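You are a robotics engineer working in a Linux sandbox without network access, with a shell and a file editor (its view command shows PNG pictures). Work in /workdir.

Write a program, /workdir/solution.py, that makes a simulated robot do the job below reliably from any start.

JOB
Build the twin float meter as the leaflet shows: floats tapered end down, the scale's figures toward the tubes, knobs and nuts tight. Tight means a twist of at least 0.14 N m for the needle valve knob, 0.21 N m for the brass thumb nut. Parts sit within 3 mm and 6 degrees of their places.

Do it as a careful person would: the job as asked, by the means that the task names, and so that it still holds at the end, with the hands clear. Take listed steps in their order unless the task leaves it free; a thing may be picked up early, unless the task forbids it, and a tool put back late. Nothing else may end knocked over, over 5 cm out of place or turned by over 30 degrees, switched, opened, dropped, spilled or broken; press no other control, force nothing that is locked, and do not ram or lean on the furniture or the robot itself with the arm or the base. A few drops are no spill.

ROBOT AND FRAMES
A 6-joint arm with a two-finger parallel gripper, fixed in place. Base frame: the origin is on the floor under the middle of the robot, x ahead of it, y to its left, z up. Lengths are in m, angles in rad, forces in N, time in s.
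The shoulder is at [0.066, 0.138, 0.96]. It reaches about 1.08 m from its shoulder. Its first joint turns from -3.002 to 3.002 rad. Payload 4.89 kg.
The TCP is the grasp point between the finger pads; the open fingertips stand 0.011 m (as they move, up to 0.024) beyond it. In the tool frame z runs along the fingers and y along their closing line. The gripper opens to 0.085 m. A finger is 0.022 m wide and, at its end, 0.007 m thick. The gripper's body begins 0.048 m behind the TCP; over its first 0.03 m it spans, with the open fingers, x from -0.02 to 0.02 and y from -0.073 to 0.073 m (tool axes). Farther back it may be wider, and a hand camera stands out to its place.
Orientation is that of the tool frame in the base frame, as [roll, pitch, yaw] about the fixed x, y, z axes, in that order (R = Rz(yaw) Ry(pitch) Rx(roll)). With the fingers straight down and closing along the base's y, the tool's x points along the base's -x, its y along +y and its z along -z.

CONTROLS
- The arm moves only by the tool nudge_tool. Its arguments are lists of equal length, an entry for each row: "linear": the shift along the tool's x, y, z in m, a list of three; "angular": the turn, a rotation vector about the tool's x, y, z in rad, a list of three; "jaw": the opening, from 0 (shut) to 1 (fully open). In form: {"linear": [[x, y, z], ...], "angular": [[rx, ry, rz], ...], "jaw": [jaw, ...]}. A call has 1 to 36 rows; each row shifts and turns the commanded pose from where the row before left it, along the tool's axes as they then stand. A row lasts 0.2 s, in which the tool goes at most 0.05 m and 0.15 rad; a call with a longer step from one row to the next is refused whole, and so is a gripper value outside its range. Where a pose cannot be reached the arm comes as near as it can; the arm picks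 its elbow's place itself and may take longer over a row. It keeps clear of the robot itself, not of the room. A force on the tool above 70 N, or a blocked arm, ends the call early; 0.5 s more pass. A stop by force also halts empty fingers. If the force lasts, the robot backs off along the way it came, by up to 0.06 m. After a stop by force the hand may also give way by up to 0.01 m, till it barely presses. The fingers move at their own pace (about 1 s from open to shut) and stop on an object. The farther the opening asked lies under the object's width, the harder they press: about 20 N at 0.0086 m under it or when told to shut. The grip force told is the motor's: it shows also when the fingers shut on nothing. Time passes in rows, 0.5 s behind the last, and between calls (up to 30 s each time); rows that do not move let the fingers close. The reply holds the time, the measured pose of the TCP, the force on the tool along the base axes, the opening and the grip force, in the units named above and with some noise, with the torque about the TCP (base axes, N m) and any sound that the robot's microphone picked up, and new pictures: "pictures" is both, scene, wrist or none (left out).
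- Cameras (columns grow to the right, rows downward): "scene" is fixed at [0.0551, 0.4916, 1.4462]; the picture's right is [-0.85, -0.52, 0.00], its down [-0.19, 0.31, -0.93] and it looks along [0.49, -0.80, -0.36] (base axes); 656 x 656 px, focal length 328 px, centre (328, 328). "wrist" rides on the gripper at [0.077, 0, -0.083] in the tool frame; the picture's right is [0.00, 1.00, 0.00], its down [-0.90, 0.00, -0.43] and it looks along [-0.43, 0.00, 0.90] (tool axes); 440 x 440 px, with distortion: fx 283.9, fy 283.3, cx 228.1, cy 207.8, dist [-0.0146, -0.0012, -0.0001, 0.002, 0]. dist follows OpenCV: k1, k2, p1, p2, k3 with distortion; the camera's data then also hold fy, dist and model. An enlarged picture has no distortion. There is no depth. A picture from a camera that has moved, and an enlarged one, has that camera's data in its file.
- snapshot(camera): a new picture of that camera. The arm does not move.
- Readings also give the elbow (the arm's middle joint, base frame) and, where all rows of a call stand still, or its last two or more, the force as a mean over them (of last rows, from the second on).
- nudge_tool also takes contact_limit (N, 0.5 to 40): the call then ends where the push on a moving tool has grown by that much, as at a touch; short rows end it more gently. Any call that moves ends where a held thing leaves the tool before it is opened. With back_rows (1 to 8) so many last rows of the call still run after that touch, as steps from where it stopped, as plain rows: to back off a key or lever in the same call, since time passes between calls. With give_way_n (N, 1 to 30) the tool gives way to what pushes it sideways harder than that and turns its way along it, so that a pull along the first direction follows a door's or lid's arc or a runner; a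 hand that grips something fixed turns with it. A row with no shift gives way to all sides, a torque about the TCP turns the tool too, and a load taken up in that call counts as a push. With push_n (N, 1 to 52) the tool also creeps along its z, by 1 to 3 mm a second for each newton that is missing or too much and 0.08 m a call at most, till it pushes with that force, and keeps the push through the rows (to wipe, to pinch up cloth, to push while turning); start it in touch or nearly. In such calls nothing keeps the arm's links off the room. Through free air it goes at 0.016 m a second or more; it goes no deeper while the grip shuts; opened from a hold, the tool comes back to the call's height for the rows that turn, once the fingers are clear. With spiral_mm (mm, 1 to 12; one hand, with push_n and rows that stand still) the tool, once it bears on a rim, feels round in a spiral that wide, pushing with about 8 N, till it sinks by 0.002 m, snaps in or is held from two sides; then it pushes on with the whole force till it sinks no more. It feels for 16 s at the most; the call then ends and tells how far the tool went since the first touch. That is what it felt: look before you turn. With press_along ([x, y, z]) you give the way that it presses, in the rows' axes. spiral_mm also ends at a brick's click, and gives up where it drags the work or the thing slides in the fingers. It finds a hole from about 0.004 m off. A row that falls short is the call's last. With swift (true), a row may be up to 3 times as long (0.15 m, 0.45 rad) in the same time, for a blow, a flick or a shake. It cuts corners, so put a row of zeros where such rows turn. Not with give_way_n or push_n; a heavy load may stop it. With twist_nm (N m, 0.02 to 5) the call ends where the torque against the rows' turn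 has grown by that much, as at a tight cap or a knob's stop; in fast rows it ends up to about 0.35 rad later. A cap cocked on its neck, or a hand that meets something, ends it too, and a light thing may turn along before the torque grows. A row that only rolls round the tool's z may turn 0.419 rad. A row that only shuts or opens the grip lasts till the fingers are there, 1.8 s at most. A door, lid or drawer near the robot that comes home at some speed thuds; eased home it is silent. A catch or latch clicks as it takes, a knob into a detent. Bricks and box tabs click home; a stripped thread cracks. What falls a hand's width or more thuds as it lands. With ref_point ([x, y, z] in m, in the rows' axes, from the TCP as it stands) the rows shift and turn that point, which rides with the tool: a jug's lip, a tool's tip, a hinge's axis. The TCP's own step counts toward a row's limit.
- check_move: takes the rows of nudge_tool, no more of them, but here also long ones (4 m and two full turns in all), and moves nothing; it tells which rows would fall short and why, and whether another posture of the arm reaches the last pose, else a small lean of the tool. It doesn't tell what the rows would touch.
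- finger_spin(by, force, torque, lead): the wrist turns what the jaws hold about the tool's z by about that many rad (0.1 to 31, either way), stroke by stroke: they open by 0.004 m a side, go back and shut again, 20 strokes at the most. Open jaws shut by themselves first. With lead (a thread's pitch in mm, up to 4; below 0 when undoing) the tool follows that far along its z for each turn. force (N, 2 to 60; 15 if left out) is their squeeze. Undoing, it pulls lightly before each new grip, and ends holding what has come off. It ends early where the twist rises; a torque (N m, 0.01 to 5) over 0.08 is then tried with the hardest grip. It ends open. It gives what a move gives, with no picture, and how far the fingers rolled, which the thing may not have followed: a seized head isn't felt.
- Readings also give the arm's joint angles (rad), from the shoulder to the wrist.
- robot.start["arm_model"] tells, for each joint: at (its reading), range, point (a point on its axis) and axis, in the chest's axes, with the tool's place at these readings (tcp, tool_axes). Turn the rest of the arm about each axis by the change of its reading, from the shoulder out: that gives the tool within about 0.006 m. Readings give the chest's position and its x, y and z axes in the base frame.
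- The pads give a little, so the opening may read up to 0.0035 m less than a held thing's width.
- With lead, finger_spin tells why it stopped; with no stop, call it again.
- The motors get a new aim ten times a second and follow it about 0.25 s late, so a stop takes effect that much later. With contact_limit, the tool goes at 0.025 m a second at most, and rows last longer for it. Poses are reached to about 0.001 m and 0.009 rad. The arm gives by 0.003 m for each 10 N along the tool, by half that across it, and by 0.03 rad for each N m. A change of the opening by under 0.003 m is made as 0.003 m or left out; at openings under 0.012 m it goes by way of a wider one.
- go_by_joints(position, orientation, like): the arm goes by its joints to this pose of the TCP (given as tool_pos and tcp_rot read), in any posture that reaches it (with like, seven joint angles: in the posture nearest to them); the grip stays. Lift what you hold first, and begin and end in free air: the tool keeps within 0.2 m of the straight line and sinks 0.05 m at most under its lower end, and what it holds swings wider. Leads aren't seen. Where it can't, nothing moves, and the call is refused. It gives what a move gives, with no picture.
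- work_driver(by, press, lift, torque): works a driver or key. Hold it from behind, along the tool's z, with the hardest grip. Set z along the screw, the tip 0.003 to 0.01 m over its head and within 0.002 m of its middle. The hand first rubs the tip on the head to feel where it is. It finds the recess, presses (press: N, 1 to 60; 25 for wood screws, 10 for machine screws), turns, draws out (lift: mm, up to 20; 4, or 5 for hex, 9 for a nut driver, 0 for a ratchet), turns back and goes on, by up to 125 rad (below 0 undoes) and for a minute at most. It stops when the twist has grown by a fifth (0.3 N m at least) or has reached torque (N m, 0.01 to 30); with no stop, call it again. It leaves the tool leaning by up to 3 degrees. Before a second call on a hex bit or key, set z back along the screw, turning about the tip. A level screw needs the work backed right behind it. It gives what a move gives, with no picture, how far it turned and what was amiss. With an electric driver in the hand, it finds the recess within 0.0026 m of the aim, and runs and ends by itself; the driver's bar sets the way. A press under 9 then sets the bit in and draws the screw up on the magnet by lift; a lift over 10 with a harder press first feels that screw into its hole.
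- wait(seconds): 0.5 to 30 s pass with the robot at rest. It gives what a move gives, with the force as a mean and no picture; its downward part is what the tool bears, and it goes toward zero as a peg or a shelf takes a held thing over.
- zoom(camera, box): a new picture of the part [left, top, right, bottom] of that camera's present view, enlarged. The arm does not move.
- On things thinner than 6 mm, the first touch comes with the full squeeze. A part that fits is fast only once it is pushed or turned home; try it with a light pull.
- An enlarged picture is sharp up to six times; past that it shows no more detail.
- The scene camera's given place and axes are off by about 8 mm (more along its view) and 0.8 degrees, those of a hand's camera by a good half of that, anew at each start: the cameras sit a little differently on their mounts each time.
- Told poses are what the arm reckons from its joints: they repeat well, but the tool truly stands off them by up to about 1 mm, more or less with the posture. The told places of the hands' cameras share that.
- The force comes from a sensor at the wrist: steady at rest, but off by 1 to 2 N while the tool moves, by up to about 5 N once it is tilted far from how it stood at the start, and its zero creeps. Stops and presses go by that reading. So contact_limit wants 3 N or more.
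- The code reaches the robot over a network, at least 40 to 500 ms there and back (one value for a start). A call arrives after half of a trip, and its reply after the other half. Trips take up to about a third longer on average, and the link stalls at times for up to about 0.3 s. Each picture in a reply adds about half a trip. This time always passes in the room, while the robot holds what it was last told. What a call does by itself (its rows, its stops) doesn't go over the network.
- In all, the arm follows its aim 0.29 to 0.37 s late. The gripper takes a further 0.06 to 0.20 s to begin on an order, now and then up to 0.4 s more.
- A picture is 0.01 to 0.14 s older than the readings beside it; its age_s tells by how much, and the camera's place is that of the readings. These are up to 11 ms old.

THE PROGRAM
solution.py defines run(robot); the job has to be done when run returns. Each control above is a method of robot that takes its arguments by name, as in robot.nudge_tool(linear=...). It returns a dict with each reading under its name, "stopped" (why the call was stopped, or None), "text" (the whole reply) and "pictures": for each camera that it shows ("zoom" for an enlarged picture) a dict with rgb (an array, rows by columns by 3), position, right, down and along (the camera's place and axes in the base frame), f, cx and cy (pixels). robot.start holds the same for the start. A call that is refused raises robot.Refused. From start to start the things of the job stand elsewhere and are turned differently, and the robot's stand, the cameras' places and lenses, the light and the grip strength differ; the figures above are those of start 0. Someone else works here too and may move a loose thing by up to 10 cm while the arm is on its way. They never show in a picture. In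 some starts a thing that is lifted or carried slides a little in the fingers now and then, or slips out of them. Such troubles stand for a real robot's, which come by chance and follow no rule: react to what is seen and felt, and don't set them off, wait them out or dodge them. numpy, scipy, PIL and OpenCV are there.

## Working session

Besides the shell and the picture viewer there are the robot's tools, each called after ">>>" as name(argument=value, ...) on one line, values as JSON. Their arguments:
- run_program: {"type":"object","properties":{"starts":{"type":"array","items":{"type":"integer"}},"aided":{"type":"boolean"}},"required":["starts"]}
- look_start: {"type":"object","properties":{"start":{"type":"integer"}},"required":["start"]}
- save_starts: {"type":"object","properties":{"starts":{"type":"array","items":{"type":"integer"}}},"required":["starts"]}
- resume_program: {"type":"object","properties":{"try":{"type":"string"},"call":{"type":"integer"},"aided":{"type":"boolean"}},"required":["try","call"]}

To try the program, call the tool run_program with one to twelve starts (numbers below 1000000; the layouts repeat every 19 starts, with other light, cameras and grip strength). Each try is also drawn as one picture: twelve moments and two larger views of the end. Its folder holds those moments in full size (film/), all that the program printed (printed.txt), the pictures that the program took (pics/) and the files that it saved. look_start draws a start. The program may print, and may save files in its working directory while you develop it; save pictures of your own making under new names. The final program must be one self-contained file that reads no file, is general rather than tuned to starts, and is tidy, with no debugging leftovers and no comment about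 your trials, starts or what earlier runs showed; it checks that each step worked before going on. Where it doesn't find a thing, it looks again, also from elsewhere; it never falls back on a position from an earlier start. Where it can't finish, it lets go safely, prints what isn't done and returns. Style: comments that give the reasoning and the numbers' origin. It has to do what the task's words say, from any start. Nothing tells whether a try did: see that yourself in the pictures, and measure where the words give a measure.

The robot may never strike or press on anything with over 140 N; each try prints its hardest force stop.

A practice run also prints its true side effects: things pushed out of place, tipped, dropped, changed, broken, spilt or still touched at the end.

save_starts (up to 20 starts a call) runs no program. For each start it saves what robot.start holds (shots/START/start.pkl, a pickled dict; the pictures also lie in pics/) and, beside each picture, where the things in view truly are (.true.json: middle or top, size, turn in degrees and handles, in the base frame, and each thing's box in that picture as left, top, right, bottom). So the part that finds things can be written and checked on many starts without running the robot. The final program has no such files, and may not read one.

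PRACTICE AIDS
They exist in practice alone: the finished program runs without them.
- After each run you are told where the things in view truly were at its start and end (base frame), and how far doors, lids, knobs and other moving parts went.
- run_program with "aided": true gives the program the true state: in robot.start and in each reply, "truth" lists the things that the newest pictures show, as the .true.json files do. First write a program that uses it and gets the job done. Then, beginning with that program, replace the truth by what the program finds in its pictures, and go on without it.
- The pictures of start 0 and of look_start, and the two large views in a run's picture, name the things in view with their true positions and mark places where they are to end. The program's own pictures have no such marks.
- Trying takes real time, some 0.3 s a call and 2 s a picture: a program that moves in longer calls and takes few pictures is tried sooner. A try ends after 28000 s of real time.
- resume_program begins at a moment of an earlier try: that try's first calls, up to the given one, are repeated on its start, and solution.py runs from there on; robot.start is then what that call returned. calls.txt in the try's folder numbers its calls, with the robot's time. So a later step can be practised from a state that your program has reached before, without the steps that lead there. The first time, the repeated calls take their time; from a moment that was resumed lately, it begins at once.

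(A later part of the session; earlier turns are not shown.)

View /workdir/pics/m6.png

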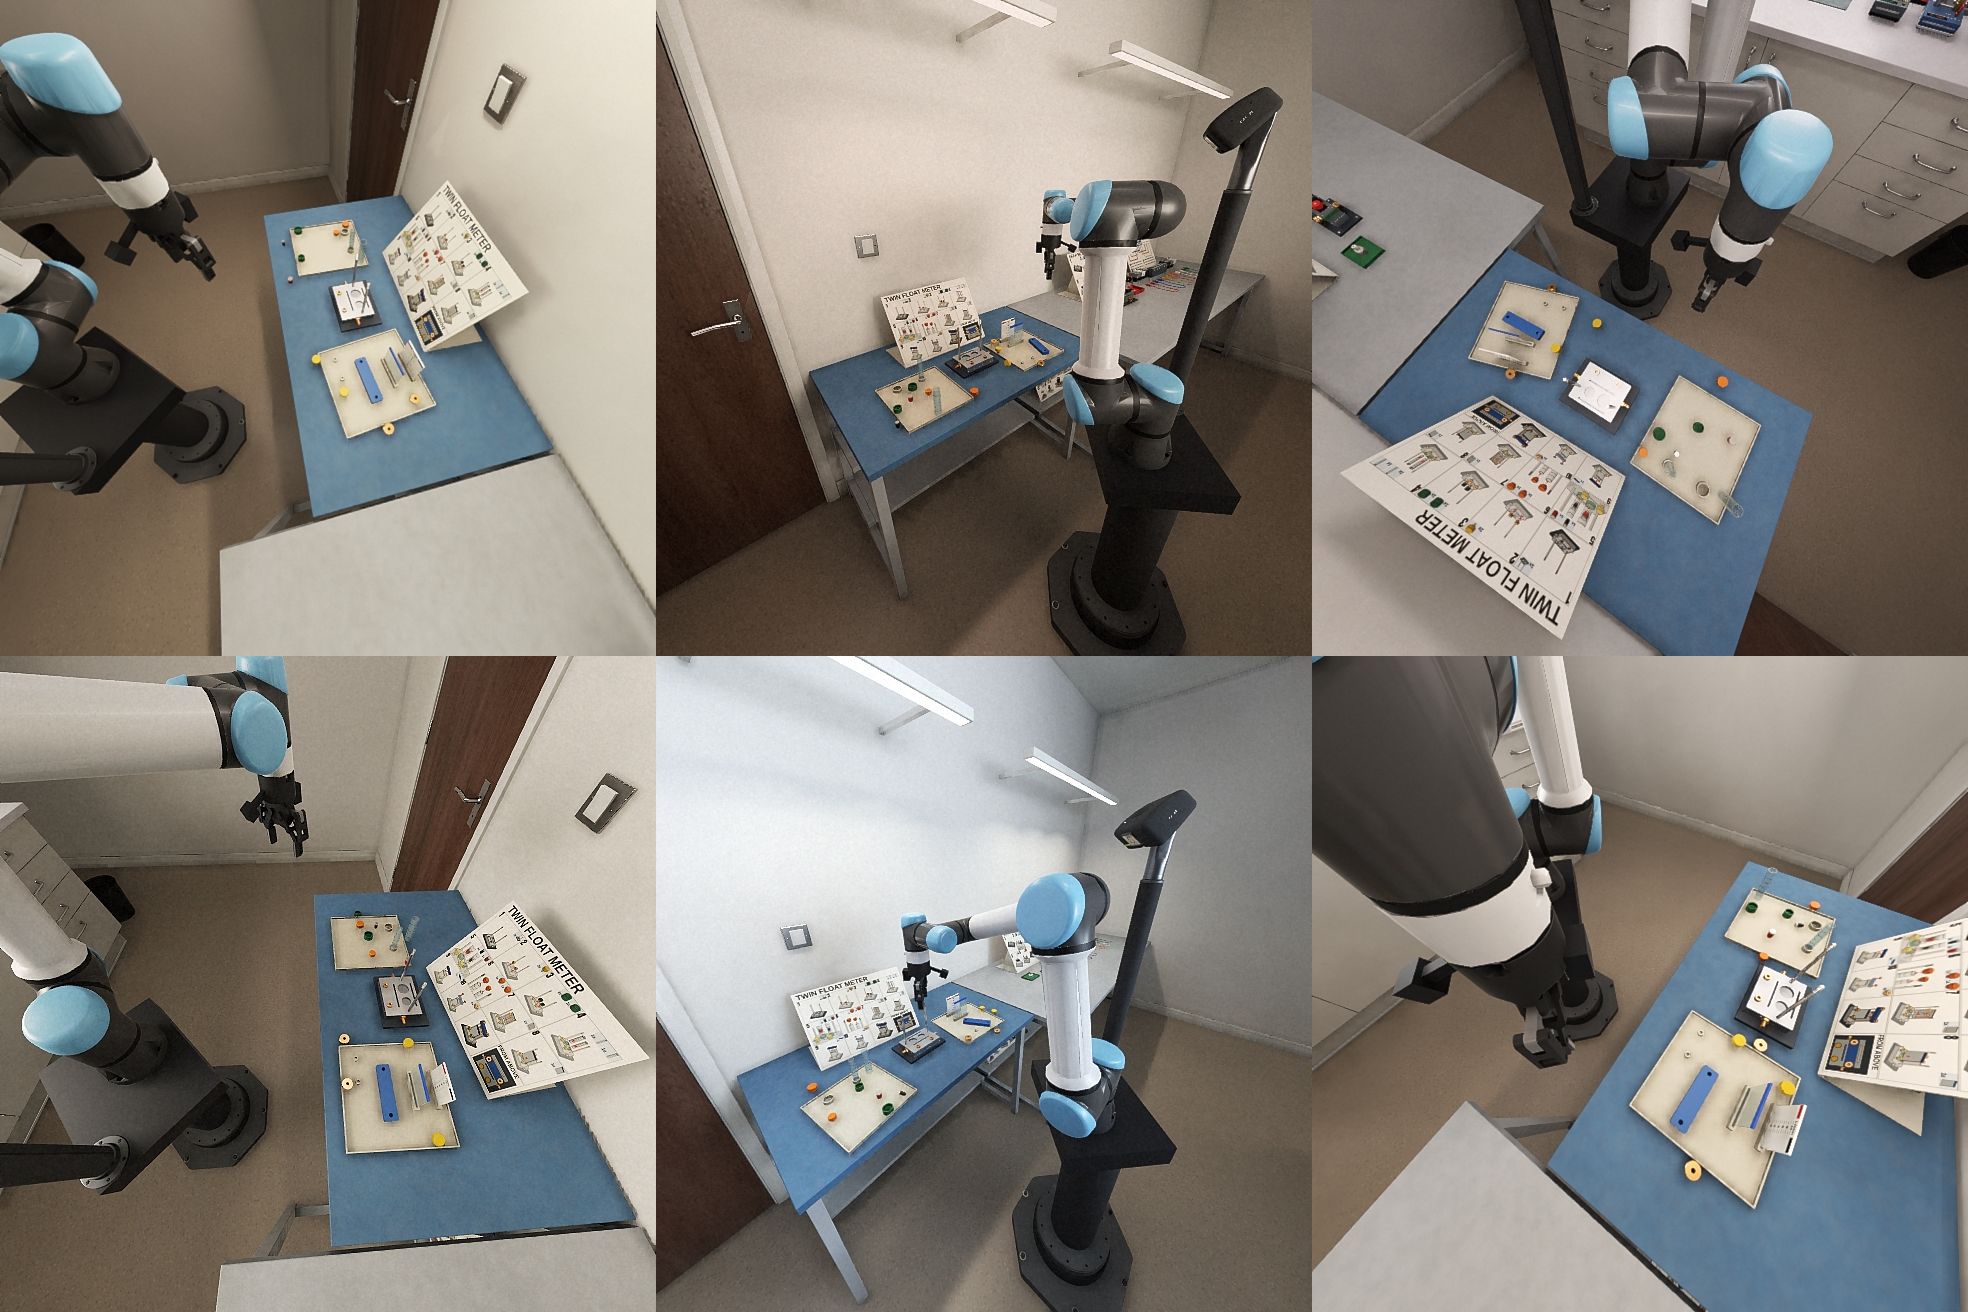

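View /workdir/runs/002_start2/pics/000_scene.png

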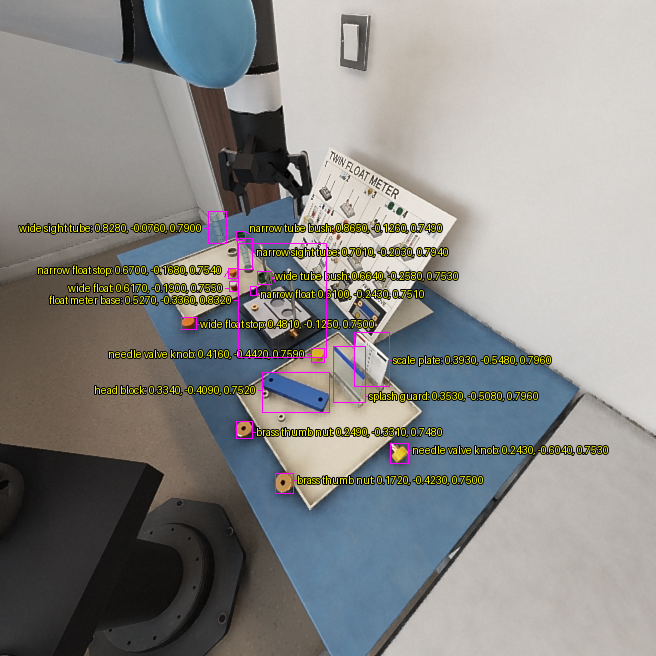

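View /workdir/runs/002_start2/pics/000_wrist.png

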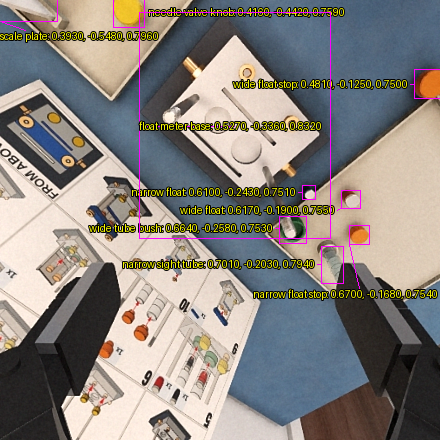

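```bash
mkdir -p /workdir/dev; cd /workdir; cat > dev/base0.py <<'EOF'
import numpy as np, cv2, json, pickle, time
from scipy.spatial.transform import Rotation as Rot
def rpy2R(a): return Rot.from_euler('xyz',a).as_matrix()
def R2rpy(R): return Rot.from_matrix(R).as_euler('xyz')
def Rv(v): return Rot.from_rotvec(v).as_matrix()
def unit(v):
    v=np.array(v,float); return v/np.linalg.norm(v)
def down(yaw,tilt=0.0):
    # tool x points along azimuth yaw; tilt>0 leans the fingers toward -x
    x=np.array([np.cos(yaw),np.sin(yaw),0]);z=np.array([0,0,-1.]);y=np.cross(z,x)
    return np.c_[x,y,z]@Rv([0,-tilt,0])
CAMP=np.array([0.077,0,-0.083]);CAMA=unit([-0.43,0,0.9])
class Arm:
    def __init__(s,robot):
        s.r=robot;s.last=robot.start;s.jaw=1.0;s.sync()
    def sync(s):
        s.p=np.array(s.last['tool_pos']);s.R=rpy2R(s.last['tcp_rot'])
    def rows(s,p,R,step=0.045,ang=0.14):
        rv=Rot.from_matrix(s.R.T@R).as_rotvec()
        n=int(max(1,np.ceil(np.linalg.norm(p-s.p)/step),np.ceil(np.linalg.norm(rv)/ang)))
        L=[];A=[];Rc=s.R.copy()
        for i in range(n):
            L.append((Rc.T@(p-s.p)/n).tolist());A.append((rv/n).tolist());Rc=Rc@Rv(rv/n)
        return L,A
    def go(s,p=None,R=None,jaw=None,step=0.045,ang=0.14,hold=0,**kw):
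        p=s.p if p is None else np.array(p,float);R=s.R if R is None else R
        if jaw is not None:s.jaw=jaw
        L,A=s.rows(p,R,step,ang)
        L+=[[0,0,0]]*hold;A+=[[0,0,0]]*hold
        for i in range(0,len(L),36):
            s.last=s.r.nudge_tool(linear=L[i:i+36],angular=A[i:i+36],jaw=[s.jaw]*len(L[i:i+36]),**kw)
            if s.last['stopped']:
                print('STOP',s.last['stopped']);s.sync();return s.last
        s.p=p;s.R=R
        return s.last
    def lookat(s,t,yaw,tilt,d,**kw):
        R=down(yaw,tilt);c=np.array(t)-d*(R@CAMA)
        return s.go(c-R@CAMP,R,**kw)
EOF
cat dev/base0.py > solution.py; cat >> solution.py <<'EOF'
def run(robot):
    a=Arm(robot)
    a.go(a.p+[0,0,0.08])
    yaw=np.radians(-139-90)
    r=a.lookat([0.745,-0.485,0.88],yaw,0.5,0.42,pictures='wrist')
    print(r['text']); print(a.p,R2rpy(a.R)); print({k:v for k,v in r.items() if k not in('pictures','text')})
    z=robot.zoom(camera='wrist',box=[60,90,400,330])
    print(z['text'],{k:(v if k!='rgb' else v.shape) for k,v in z['pictures']['zoom'].items()})
    for j in range(3):
        for i in range(4):
            x=75+i*72;y=115+j*55
            robot.zoom(camera='wrist',box=[x,y,x+90,y+80])
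EOF
```

```text
(no output)
```

>>> run_program(starts=[1], aided=true)

```text
start 1: the program ran to its end; ended at 6 s after 15 calls; force stops 0; side effects: none; picture: runs/003_start1/film.png
truly, at the start (base frame, m): wide tube bush middle [0.787, -0.047, 0.753], turned -60.0 degrees; wide sight tube middle [0.68, -0.129, 0.794], turned 157.0 degrees; wide float middle [0.721, -0.148, 0.755], turned -23.0 degrees; wide float stop middle [0.917, -0.095, 0.75], turned -142.0 degrees; narrow tube bush middle [0.628, -0.022, 0.749], turned 92.0 degrees; narrow sight tube middle [0.77, -0.215, 0.794], turned -133.0 degrees; narrow float middle [0.757, 0.065, 0.751], turned -93.0 degrees; narrow float stop middle [0.719, -0.252, 0.754], turned -57.0 degrees; scale plate middle [0.458, -0.565, 0.796], turned -137.0 degrees; splash guard middle [0.419, -0.524, 0.796], turned -137.0 degrees; head block middle [0.404, -0.422, 0.752], turned -47.0 degrees; needle valve knob middle [0.443, -0.359, 0.755], turned 78.0 degrees; brass thumb nut middle [0.393, -0.3, 0.75], turned 123.0 degrees; brass thumb nut middle [0.319, -0.4, 0.751], turned 135.0 degrees; float meter base middle [0.597, -0.336, 0.832], turned -135.0 degrees; float meter leaflet middle [0.761, -0.504, 0.873], turned -139.0 degrees
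truly, at the end (base frame, m): wide tube bush middle [0.787, -0.047, 0.753], turned -60.0 degrees; wide sight tube middle [0.68, -0.129, 0.794], turned 157.0 degrees; wide float stop middle [0.917, -0.095, 0.75], turned -142.0 degrees; narrow tube bush middle [0.628, -0.022, 0.749], turned 92.0 degrees; narrow sight tube middle [0.77, -0.215, 0.794], turned -133.0 degrees; narrow float stop middle [0.719, -0.252, 0.754], turned -57.0 degrees; scale plate middle [0.458, -0.565, 0.796], turned -137.0 degrees; splash guard middle [0.419, -0.524, 0.796], turned -137.0 degrees; head block middle [0.404, -0.422, 0.752], turned -47.0 degrees; needle valve knob middle [0.443, -0.359, 0.755], turned 78.0 degrees; brass thumb nut middle [0.393, -0.3, 0.75], turned 123.0 degrees; brass thumb nut middle [0.319, -0.4, 0.751], turned 135.0 degrees; float meter base middle [0.597, -0.336, 0.832], turned -135.0 degrees; float meter leaflet middle [0.761, -0.504, 0.873], turned -139.0 degrees; tube parts tray middle [0.736, -0.128, 0.748], turned -133.0 degrees; frame parts tray middle [0.386, -0.489, 0.75], turned -137.0 degrees
ide sight tube', 'centre': [0.68, -0.129, 0.794], 'size': [0.026, 0.026, 0.1], 'yaw': 157.0, 'tilt': 0, 'foot_top_z': [0.744, 0.844]}, {'name': 'wide float stop', 'centre': [0.917, -0.095, 0.75], 'size': [0.029, 0.029, 0.02], 'yaw': -142.0, 'tilt': 0, 'foot_top_z': [0.74, 0.76]}, {'name': 'narrow tube bush', 'centre': [0.628, -0.022, 0.749], 'size': [0.027, 0.027, 0.018], 'yaw': 92.0, 'tilt': 0, 'foot_top_z': [0.74, 0.758]}, {'name': 'narrow sight tube', 'centre': [0.77, -0.215, 0.794], 'size': [0.02, 0.02, 0.1], 'yaw': -133.0, 'tilt': 0, 'foot_top_z': [0.744, 0.844]}, {'name': 'narrow float stop', 'centre': [0.719, -0.252, 0.754], 'size': [0.023, 0.023, 0.02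], 'yaw': -57.0, 'tilt': 0, 'foot_top_z': [0.744, 0.764]}, {'name': 'scale plate', 'centre': [0.458, -0.565, 0.796], 'size': [0.08, 0.004, 0.104], 'yaw': -137.0, 'tilt': 0, 'foot_top_z': [0.744, 0.848]}, {'name': 'splash guard', 'centre': [0.419, -0.524, 0.796], 'size': [0.08, 0.004, 0.104], 'yaw': -137.0, 'tilt': 0, 'foot_top_z': [0.744, 0.848]}, {'name': 'head block', 'centre': [0.404, -0.422, 0.752], 'size': [0.132, 0.034, 0.016], 'yaw': -47.0, 'tilt': 0, 'foot_top_z': [0.744, 0.76]}, {'name': 'needle valve knob', 'centre': [0.443, -0.359, 0.755], 'size': [0.026, 0.026, 0.03], 'yaw': 78.0, 'tilt': 0, 'foot_top_z': [0.74, 0.77]}, {'name': 'brass thumb nut', 'centre': [0.393, -0.3, 0.75], 'size': [0.028, 0.028, 0.015], 'yaw': 123.0, 'tilt': 22, 'foot_top_z': [0.736, 0.763]}, {'name': 'brass thumb nut', 'centre': [0.319, -0.4, 0.751], 'size': [0.028, 0.028, 0.015], 'yaw': 135.0, 'tilt': 0, 'foot_top_z': [0.744, 0.759]}, {'name': 'float meter base', 'centre': [0.597, -0.336, 0.832], 'size': [0.18, 0.136, 0.184], 'yaw': -135.0, 'tilt': 0, 'foot_top_z': [0.74, 0.924]}, {'name': 'float meter leaflet', 'centre': [0.761, -0.504, 0.873], 'size': [0.42, 0.193, 0.265], 'yaw': -139.0, 'tilt': 0, 'foot_top_z': [0.74, 1.005]}, {'name': 'tube parts tray', 'centre': [0.736, -0.128, 0.748], 'size': [0.25, 0.26, 0.016], 'yaw': -133.0, 'tilt': 0, 'foot_top_z': [0.74, 0.756]}, {'name': 'frame parts tray', 'centre': [0.386, -0.489, 0.75], 'size': [0.25, 0.26, 0.02], 'yaw': -137.0, 'tilt': 0, 'foot_top_z': [0.74, 0.76]}]}
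1.28 times; it has an f, cx and cy of its own {'position': array([ 0.5215, -0.2268,  1.1266]), 'right': array([ 0.7549,  0.656 , -0.001 ]), 'down': array([ 0.3856, -0.4425,  0.8096]), 'along': array([ 0.5306, -0.6115, -0.587 ]), 'f': 364.3, 'cx': 218.3, 'cy': 216.9, 'age_s': 0.106, 'rgb': (440, 440, 3)}
```

```bash
cd /workdir; ls runs/003_start1 runs/003_start1/pics; cat runs/003_start1/calls.txt; head -c 1500 runs/003_start1/printed.txt
cat > dev/mont.py <<'EOF'
import sys
from PIL import Image, ImageDraw
out=sys.argv[1];n=int(sys.argv[2]);fs=sys.argv[3:]
ims=[Image.open(f).convert('RGB') for f in fs]
w=max(i.width for i in ims);h=max(i.height for i in ims)
W=Image.new('RGB',(w*n,h*((len(ims)+n-1)//n)))
for i,im in enumerate(ims):
    W.paste(im,((i%n)*w,(i//n)*h)); ImageDraw.Draw(W).text(((i%n)*w+3,(i//n)*h+3),fs[i].split('/')[-1],fill=(255,0,255))
W.save(out)
EOF
python3 dev/mont.py pics/a.png 4 $(ls runs/003_start1/pics/*zoom*.png | tail -12)
```

```text
runs/003_start1:
calls.txt
film
film.png
pics
printed.txt
solution.py

runs/003_start1/pics:
000_scene.json
000_scene.png
000_wrist.json
000_wrist.png
002_wrist.json
002_wrist.png
003_zoom.json
003_zoom.png
004_zoom.json
004_zoom.png
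005_zoom.json
005_zoom.png
006_zoom.json
006_zoom.png
007_zoom.json
007_zoom.png
008_zoom.json
008_zoom.png
009_zoom.json
009_zoom.png
010_zoom.json
010_zoom.png
012_zoom.json
012_zoom.png
013_zoom.json
013_zoom.png
014_zoom.json
014_zoom.png
015_zoom.json
015_zoom.png
016_zoom.json
016_zoom.png
1 1.2 s nudge_tool
2 3.7 s nudge_tool
3 3.9 s zoom
4 4.0 s zoom
5 4.2 s zoom
6 4.4 s zoom
7 4.6 s zoom
8 4.8 s zoom
9 4.9 s zoom
10 5.1 s zoom
11 5.3 s zoom
12 5.5 s zoom
13 5.7 s zoom
14 5.8 s zoom
15 6.0 s zoom
clock: 3.7
tool_pos: [0.5918, -0.3082, 1.0898]
tcp_rot: [3.142, 0.497, 2.285]
wrist_force: [0.2, -0.2, -0.7]
ft_torque: [-0.03, 0.01, 0.01]
finger_gap: 0.0851
grip_force: 0.0
joint angles: [-0.719, 0.072, 0.0, 1.834, 2.4, 1.635, 0.12]
elbow: [0.088, -0.015, 1.3838]
joints allow a turn about the tool's z of: [2.793, -3.142]
chest position: [0.0001, 0.0001, 0.96]
chest axes: [[1.0, 0.0, 0.0], [0.0, 1.0, 0.0], [0.0, 0.0, 1.0]]
[ 0.59199543 -0.30898838  1.08984588] [3.14159265 0.5        2.28638132]
{'stopped': None, 'clock': 3.7, 'tool_pos': [0.5918, -0.3082, 1.0898], 'tcp_rot': [3.142, 0.497, 2.285], 'wrist_force': [0.2, -0.2, -0.7], 'ft_torque': [-0.03, 0.01, 0.01], 'finger_gap': 0.0851, 'grip_force': 0.0, 'joint angles': [-0.719, 0.072, 0.0, 1.834, 2.4, 1.635, 0.12], 'elbow': [0.088, -0.015, 1.3838], "joints allow a turn about the tool's z of": [2.793, -3.142], 'chest position': [0.0001, 0.0001, 0.96], 'chest axes': [[1.0, 0.0, 0.0], [0.0, 1.0, 0.0], [0.0, 0.0, 1.0]], 'truth': [{'name': 'wide tube bush', 'centre': [0.787, -0.047, 0.753], 'size': [0.033, 0.033, 0.018], 'yaw': -60.0, 'tilt': 0, 'foot_top_z': [0.744, 0.762]}, {'name': 'wide sight tube', 'centre': [0.68, -0.129, 0.794], 'size': [0.026, 0.026, 0.1], 'yaw': 157.0, 'tilt': 0, 'foot_top_z': [0.744, 0.844]}, {'name':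 'wide float stop', 'centre': [0.917, -0.095, 0.75], 'size': [0.029, 0.029, 0.02], 'yaw': -142.0, 'tilt': 0, 'foot_top_z': [0.74, 0.76]}, {'name': 'narrow tube bush', 'centre': [0.628, -0.022, 0.749], 'siz
```

View /workdir/pics/a.png

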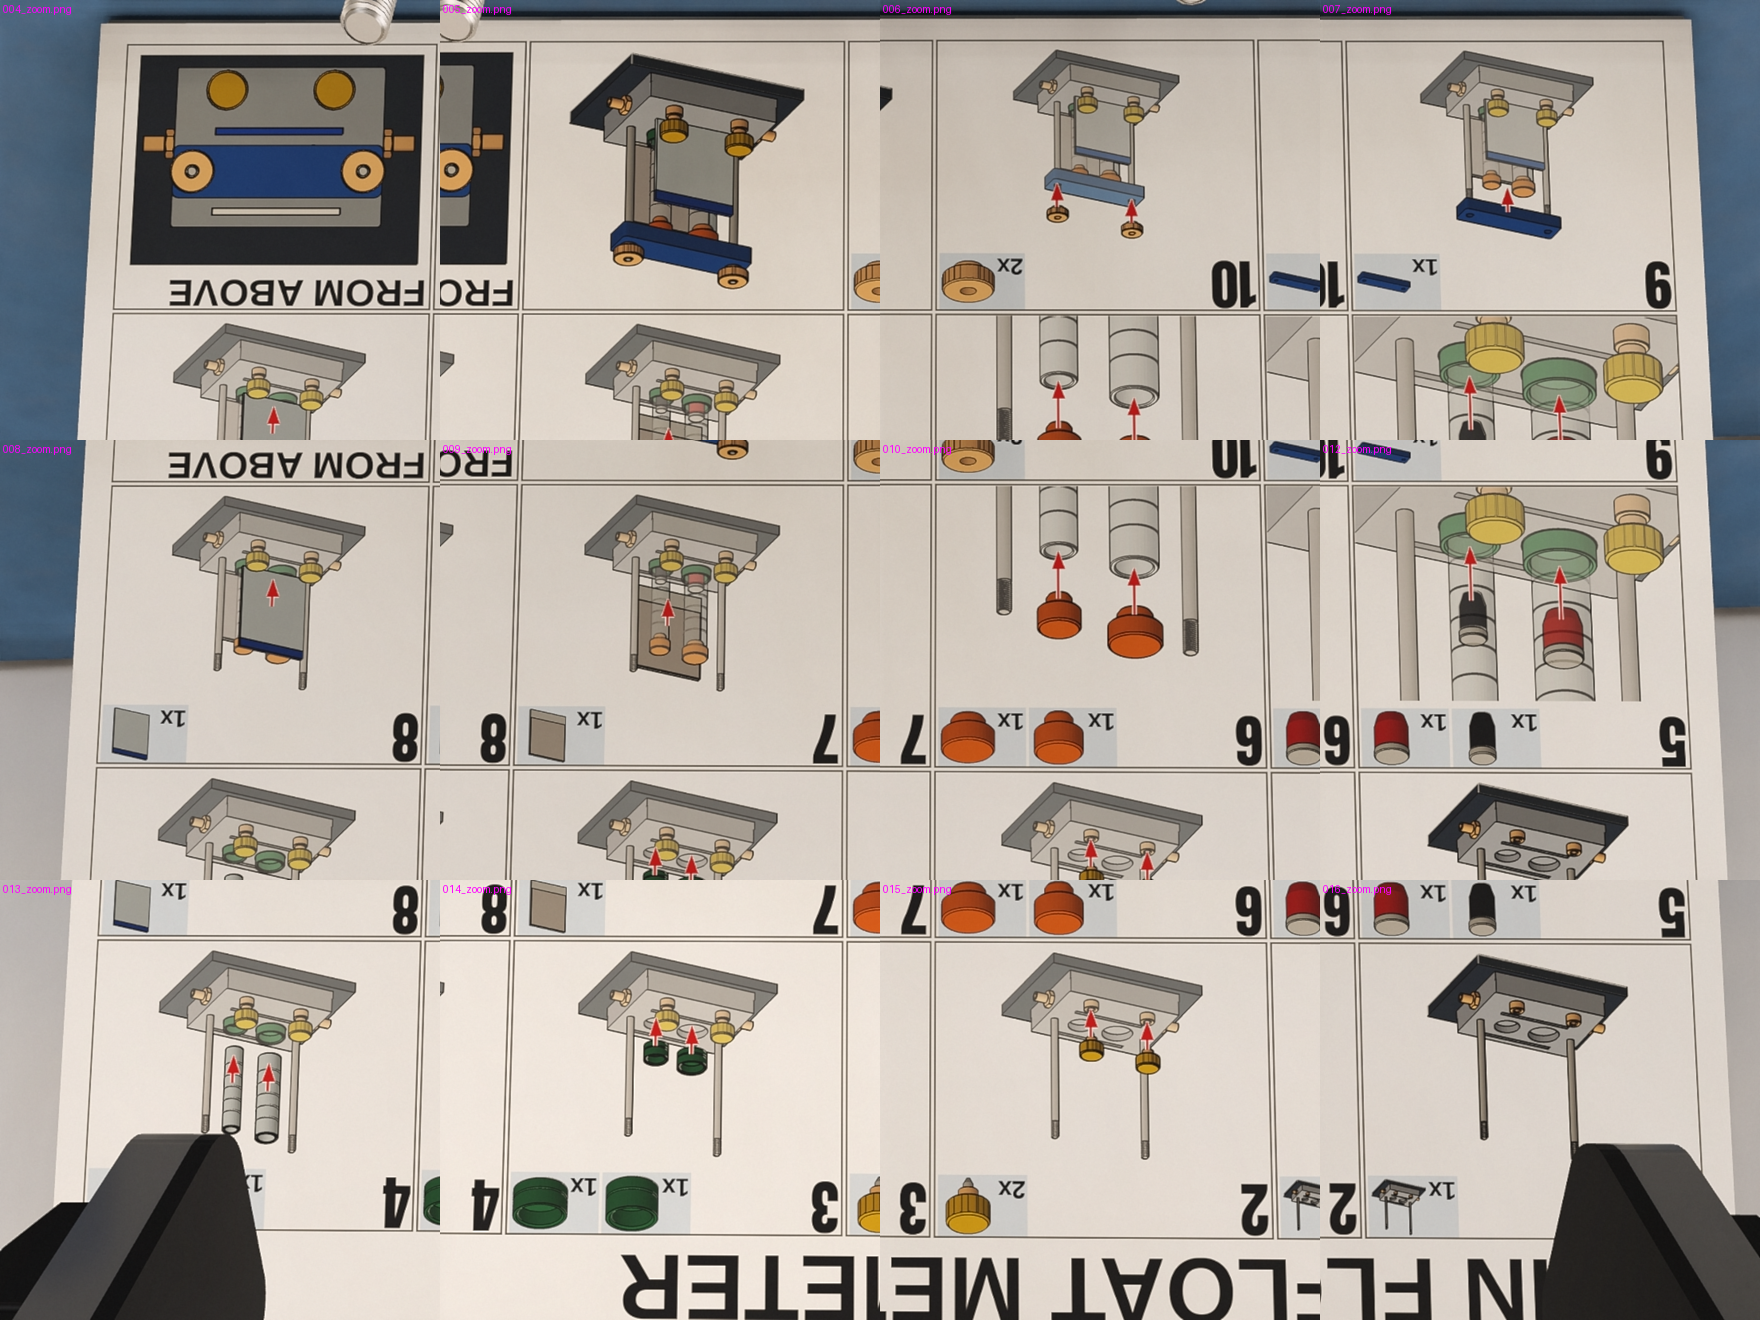

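```bash
cd /workdir; python3 -c "
from PIL import Image
Image.open('pics/a.png').rotate(180).save('pics/a.png')"; cat runs/003_start1/pics/004_zoom.json; cat runs/003_start1/pics/002_wrist.json
```

```text
{"position": [0.5215, -0.2268, 1.1268], "right": [0.7548, 0.656, -0.0012], "down": [0.386, -0.4426, 0.8093], "along": [0.5304, -0.6114, -0.5873], "f": 1366.6, "cx": 744.2, "cy": 476.5, "age_s": 0.097}{"position": [0.5214, -0.2269, 1.1265], "right": [0.7544, 0.6565, -0.0003], "down": [0.3855, -0.4426, 0.8096], "along": [0.5313, -0.6109, -0.587], "f": 283.9, "cx": 228.1, "cy": 207.8, "fy": 283.3, "dist": [-0.0146, -0.0012, -0.0001, 0.002, 0], "model": "radial", "age_s": 0.092}
```

View /workdir/pics/a.png

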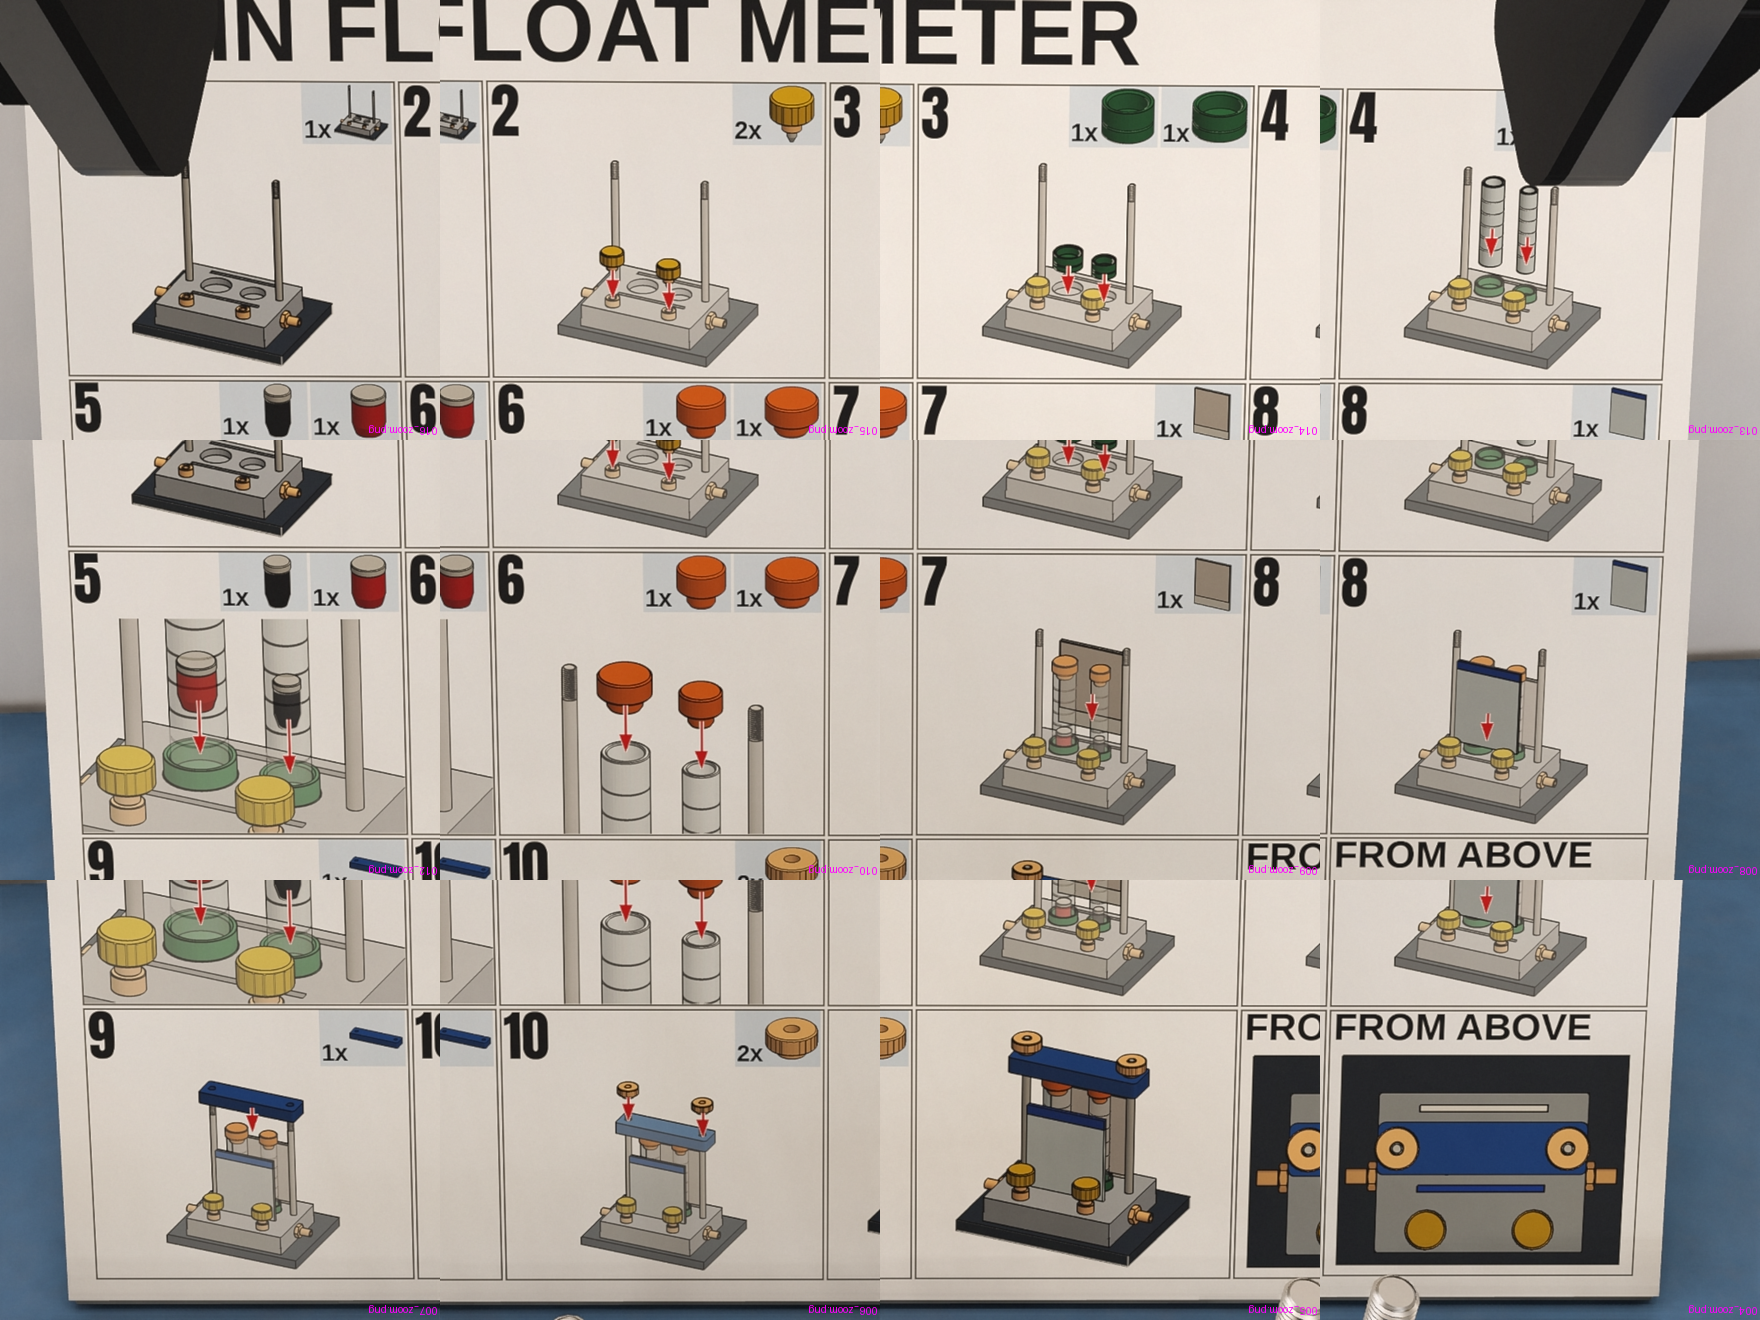

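```bash
cd /workdir; cat >> dev/base0.py <<'EOF'
def proj(pic,P):
    d=np.atleast_2d(P)-pic['position'];z=d@pic['along']
    return np.c_[pic['cx']+pic['f']*(d@pic['right'])/z,pic['cy']+pic['f']*(d@pic['down'])/z]
def wristcam(a):
    R=rpy2R(a.last['tcp_rot']);p=np.array(a.last['tool_pos'])
    return dict(position=p+R@CAMP,right=R@[0,1,0],down=R@unit([-.9,0,-.43]),along=R@CAMA,f=283.9,cx=228.1,cy=207.8)
def zoomat(a,P,size):
    c=wristcam(a);u=proj(c,P)[0];z=(np.array(P)-c['position'])@c['along'];h=max(37,size*283.9/z/2)
    h=min(h,219);u=np.clip(u,h,440-h)
    return a.r.zoom(camera='wrist',box=[int(u[0]-h),int(u[1]-h),int(u[0]-h)+int(2*h),int(u[1]-h)+int(2*h)])
EOF
cat dev/base0.py > solution.py; cat >> solution.py <<'EOF'
def run(robot):
    a=Arm(robot)
    T={}
    def upd(r):
        for t in r.get('truth',[]): T[(t['name'],tuple(t['centre']))]=t
    upd(robot.start)
    a.go(a.p+[0,0,0.08])
    yaw=np.radians(135)
    B=np.array([0.597,-0.336,0.77])
    log=[]
    def rec(r):
        upd(r);log.append(r)
    rec(a.lookat(B,yaw,-0.445,0.33,hold=2,pictures='wrist'))
    rec(zoomat(a,B,0.22))
    for dx in(-1,1):
        for dy in (-1,1):
            rec(zoomat(a,B+0.03*dx*np.array([-.707,-.707,0])+0.024*dy*np.array([.707,-.707,0]),0.09))
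    for yw,tl in((135,0.3),(200,0.3),(70,0.3)):
        rec(a.lookat(B+[0,0,0.03],np.radians(yw),tl,0.33,hold=2,pictures='wrist'))
        rec(zoomat(a,B,0.16))
        rec(zoomat(a,B+[0,0,0.13],0.16))
    for c in ([0.736,-0.128,0.75],[0.386,-0.489,0.75]):
        rec(a.lookat(c,yaw,0.0,0.38,hold=2,pictures='wrist'))
        rec(a.lookat(c,yaw,0.5,0.33,hold=2,pictures='wrist'))
        for k,t in list(T.items()):
            if np.linalg.norm(np.array(t['centre'])-c)<0.2 and not any(w in t['name'] for w in('tray','base','leaf')):
                print(len(log),t)
                rec(zoomat(a,t['centre'],max(t['size'])*1.3))
    pickle.dump(log,open('log1.pkl','wb'))
EOF
```

```text
(no output)
```

>>> run_program(starts=[1], aided=true)

```text
start 1: the program ran to its end; ended at 30 s after 35 calls; force stops 0; side effects: none; picture: runs/004_start1/film.png
truly, at the start (base frame, m): wide tube bush middle [0.787, -0.047, 0.753], turned -60.0 degrees; wide sight tube middle [0.68, -0.129, 0.794], turned 157.0 degrees; wide float middle [0.721, -0.148, 0.755], turned -23.0 degrees; wide float stop middle [0.917, -0.095, 0.75], turned -142.0 degrees; narrow tube bush middle [0.628, -0.022, 0.749], turned 92.0 degrees; narrow sight tube middle [0.77, -0.215, 0.794], turned -133.0 degrees; narrow float middle [0.757, 0.065, 0.751], turned -93.0 degrees; narrow float stop middle [0.719, -0.252, 0.754], turned -57.0 degrees; scale plate middle [0.458, -0.565, 0.796], turned -137.0 degrees; splash guard middle [0.419, -0.524, 0.796], turned -137.0 degrees; head block middle [0.404, -0.422, 0.752], turned -47.0 degrees; needle valve knob middle [0.443, -0.359, 0.755], turned 78.0 degrees; brass thumb nut middle [0.393, -0.3, 0.75], turned 123.0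 degrees; brass thumb nut middle [0.319, -0.4, 0.751], turned 135.0 degrees; float meter base middle [0.597, -0.336, 0.832], turned -135.0 degrees; float meter leaflet middle [0.761, -0.504, 0.873], turned -139.0 degrees
truly, at the end (base frame, m): wide tube bush middle [0.787, -0.047, 0.753], turned -60.0 degrees; wide sight tube middle [0.68, -0.129, 0.794], turned 157.0 degrees; wide float stop middle [0.917, -0.095, 0.75], turned -142.0 degrees; narrow tube bush middle [0.628, -0.022, 0.749], turned 92.0 degrees; narrow sight tube middle [0.77, -0.215, 0.794], turned -133.0 degrees; scale plate middle [0.458, -0.565, 0.796], turned -137.0 degrees; splash guard middle [0.419, -0.524, 0.796], turned -137.0 degrees; head block middle [0.404, -0.422, 0.752], turned -47.0 degrees; needle valve knob middle [0.443, -0.359, 0.755], turned 78.0 degrees; brass thumb nut middle [0.393, -0.3, 0.75], turned 123.0 degrees; needle valve knob middle [0.289, -0.585, 0.755], turned 146.0 degrees; brass thumb nut middle [0.319, -0.4, 0.751], turned 135.0 degrees; frame parts tray middle [0.386, -0.489, 0.75], turned -137.0 degrees; float meter base middle [0.597, -0.336, 0.832], turned -135.0 degrees
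17 {'name': 'wide tube bush', 'centre': [0.787, -0.047, 0.753], 'size': [0.033, 0.033, 0.018], 'yaw': -60.0, 'tilt': 0, 'foot_top_z': [0.744, 0.762]}
18 {'name': 'wide sight tube', 'centre': [0.68, -0.129, 0.794], 'size': [0.026, 0.026, 0.1], 'yaw': 157.0, 'tilt': 0, 'foot_top_z': [0.744, 0.844]}
19 {'name': 'wide float', 'centre': [0.721, -0.148, 0.755], 'size': [0.018, 0.018, 0.023], 'yaw': -23.0, 'tilt': 0, 'foot_top_z': [0.744, 0.767]}
20 {'name': 'wide float stop', 'centre': [0.917, -0.095, 0.75], 'size': [0.029, 0.029, 0.02], 'yaw': -142.0, 'tilt': 0, 'foot_top_z': [0.74, 0.76]}
21 {'name': 'narrow tube bush', 'centre': [0.628, -0.022, 0.749], 'size': [0.027, 0.027, 0.018], 'yaw': 92.0, 'tilt': 0, 'foot_top_z': [0.74, 0.758]}
22 {'name': 'narrow sight tube', 'centre': [0.77, -0.215, 0.794], 'size': [0.02, 0.02, 0.1], 'yaw': -133.0, 'tilt': 0, 'foot_top_z': [0.744, 0.844]}
23 {'name': 'narrow float', 'centre': [0.757, 0.065, 0.751], 'size': [0.013, 0.013, 0.023], 'yaw': -93.0, 'tilt': 0, 'foot_top_z': [0.74, 0.763]}
24 {'name': 'narrow float stop', 'centre': [0.719, -0.252, 0.754], 'size': [0.023, 0.023, 0.02], 'yaw': -57.0, 'tilt': 0, 'foot_top_z': [0.744, 0.764]}
27 {'name': 'scale plate', 'centre': [0.458, -0.565, 0.796], 'size': [0.08, 0.004, 0.104], 'yaw': -137.0, 'tilt': 0, 'foot_top_z': [0.744, 0.848]}
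28 {'name': 'splash guard', 'centre': [0.419, -0.524, 0.796], 'size': [0.08, 0.004, 0.104], 'yaw': -137.0, 'tilt': 0, 'foot_top_z': [0.744, 0.848]}
29 {'name': 'head block', 'centre': [0.404, -0.422, 0.752], 'size': [0.132, 0.034, 0.016], 'yaw': -47.0, 'tilt': 0, 'foot_top_z': [0.744, 0.76]}
30 {'name': 'needle valve knob', 'centre': [0.443, -0.359, 0.755], 'size': [0.026, 0.026, 0.03], 'yaw': 78.0, 'tilt': 0, 'foot_top_z': [0.74, 0.77]}
31 {'name': 'brass thumb nut', 'centre': [0.393, -0.3, 0.75], 'size': [0.028, 0.028, 0.015], 'yaw': 123.0, 'tilt': 22, 'foot_top_z': [0.736, 0.763]}
32 {'name': 'brass thumb nut', 'centre': [0.319, -0.4, 0.751], 'size': [0.028, 0.028, 0.015], 'yaw': 135.0, 'tilt': 0, 'foot_top_z': [0.744, 0.759]}
33 {'name': 'needle valve knob', 'centre': [0.289, -0.585, 0.755], 'size': [0.026, 0.026, 0.03], 'yaw': 146.0, 'tilt': 0, 'foot_top_z': [0.74, 0.77]}
```

```bash
cd /workdir; ls runs/*/ | tail -12; D=$(ls -d runs/*|tail -1); ls $D/pics/*.png | wc -l; python3 dev/mont.py pics/a.png 4 $(ls $D/pics/*.png | tail -n +3 | head -16)
```

```text
pics
printed.txt
solution.py

runs/004_start1/:
calls.txt
film
film.png
log1.pkl
pics
printed.txt
solution.py
36
```

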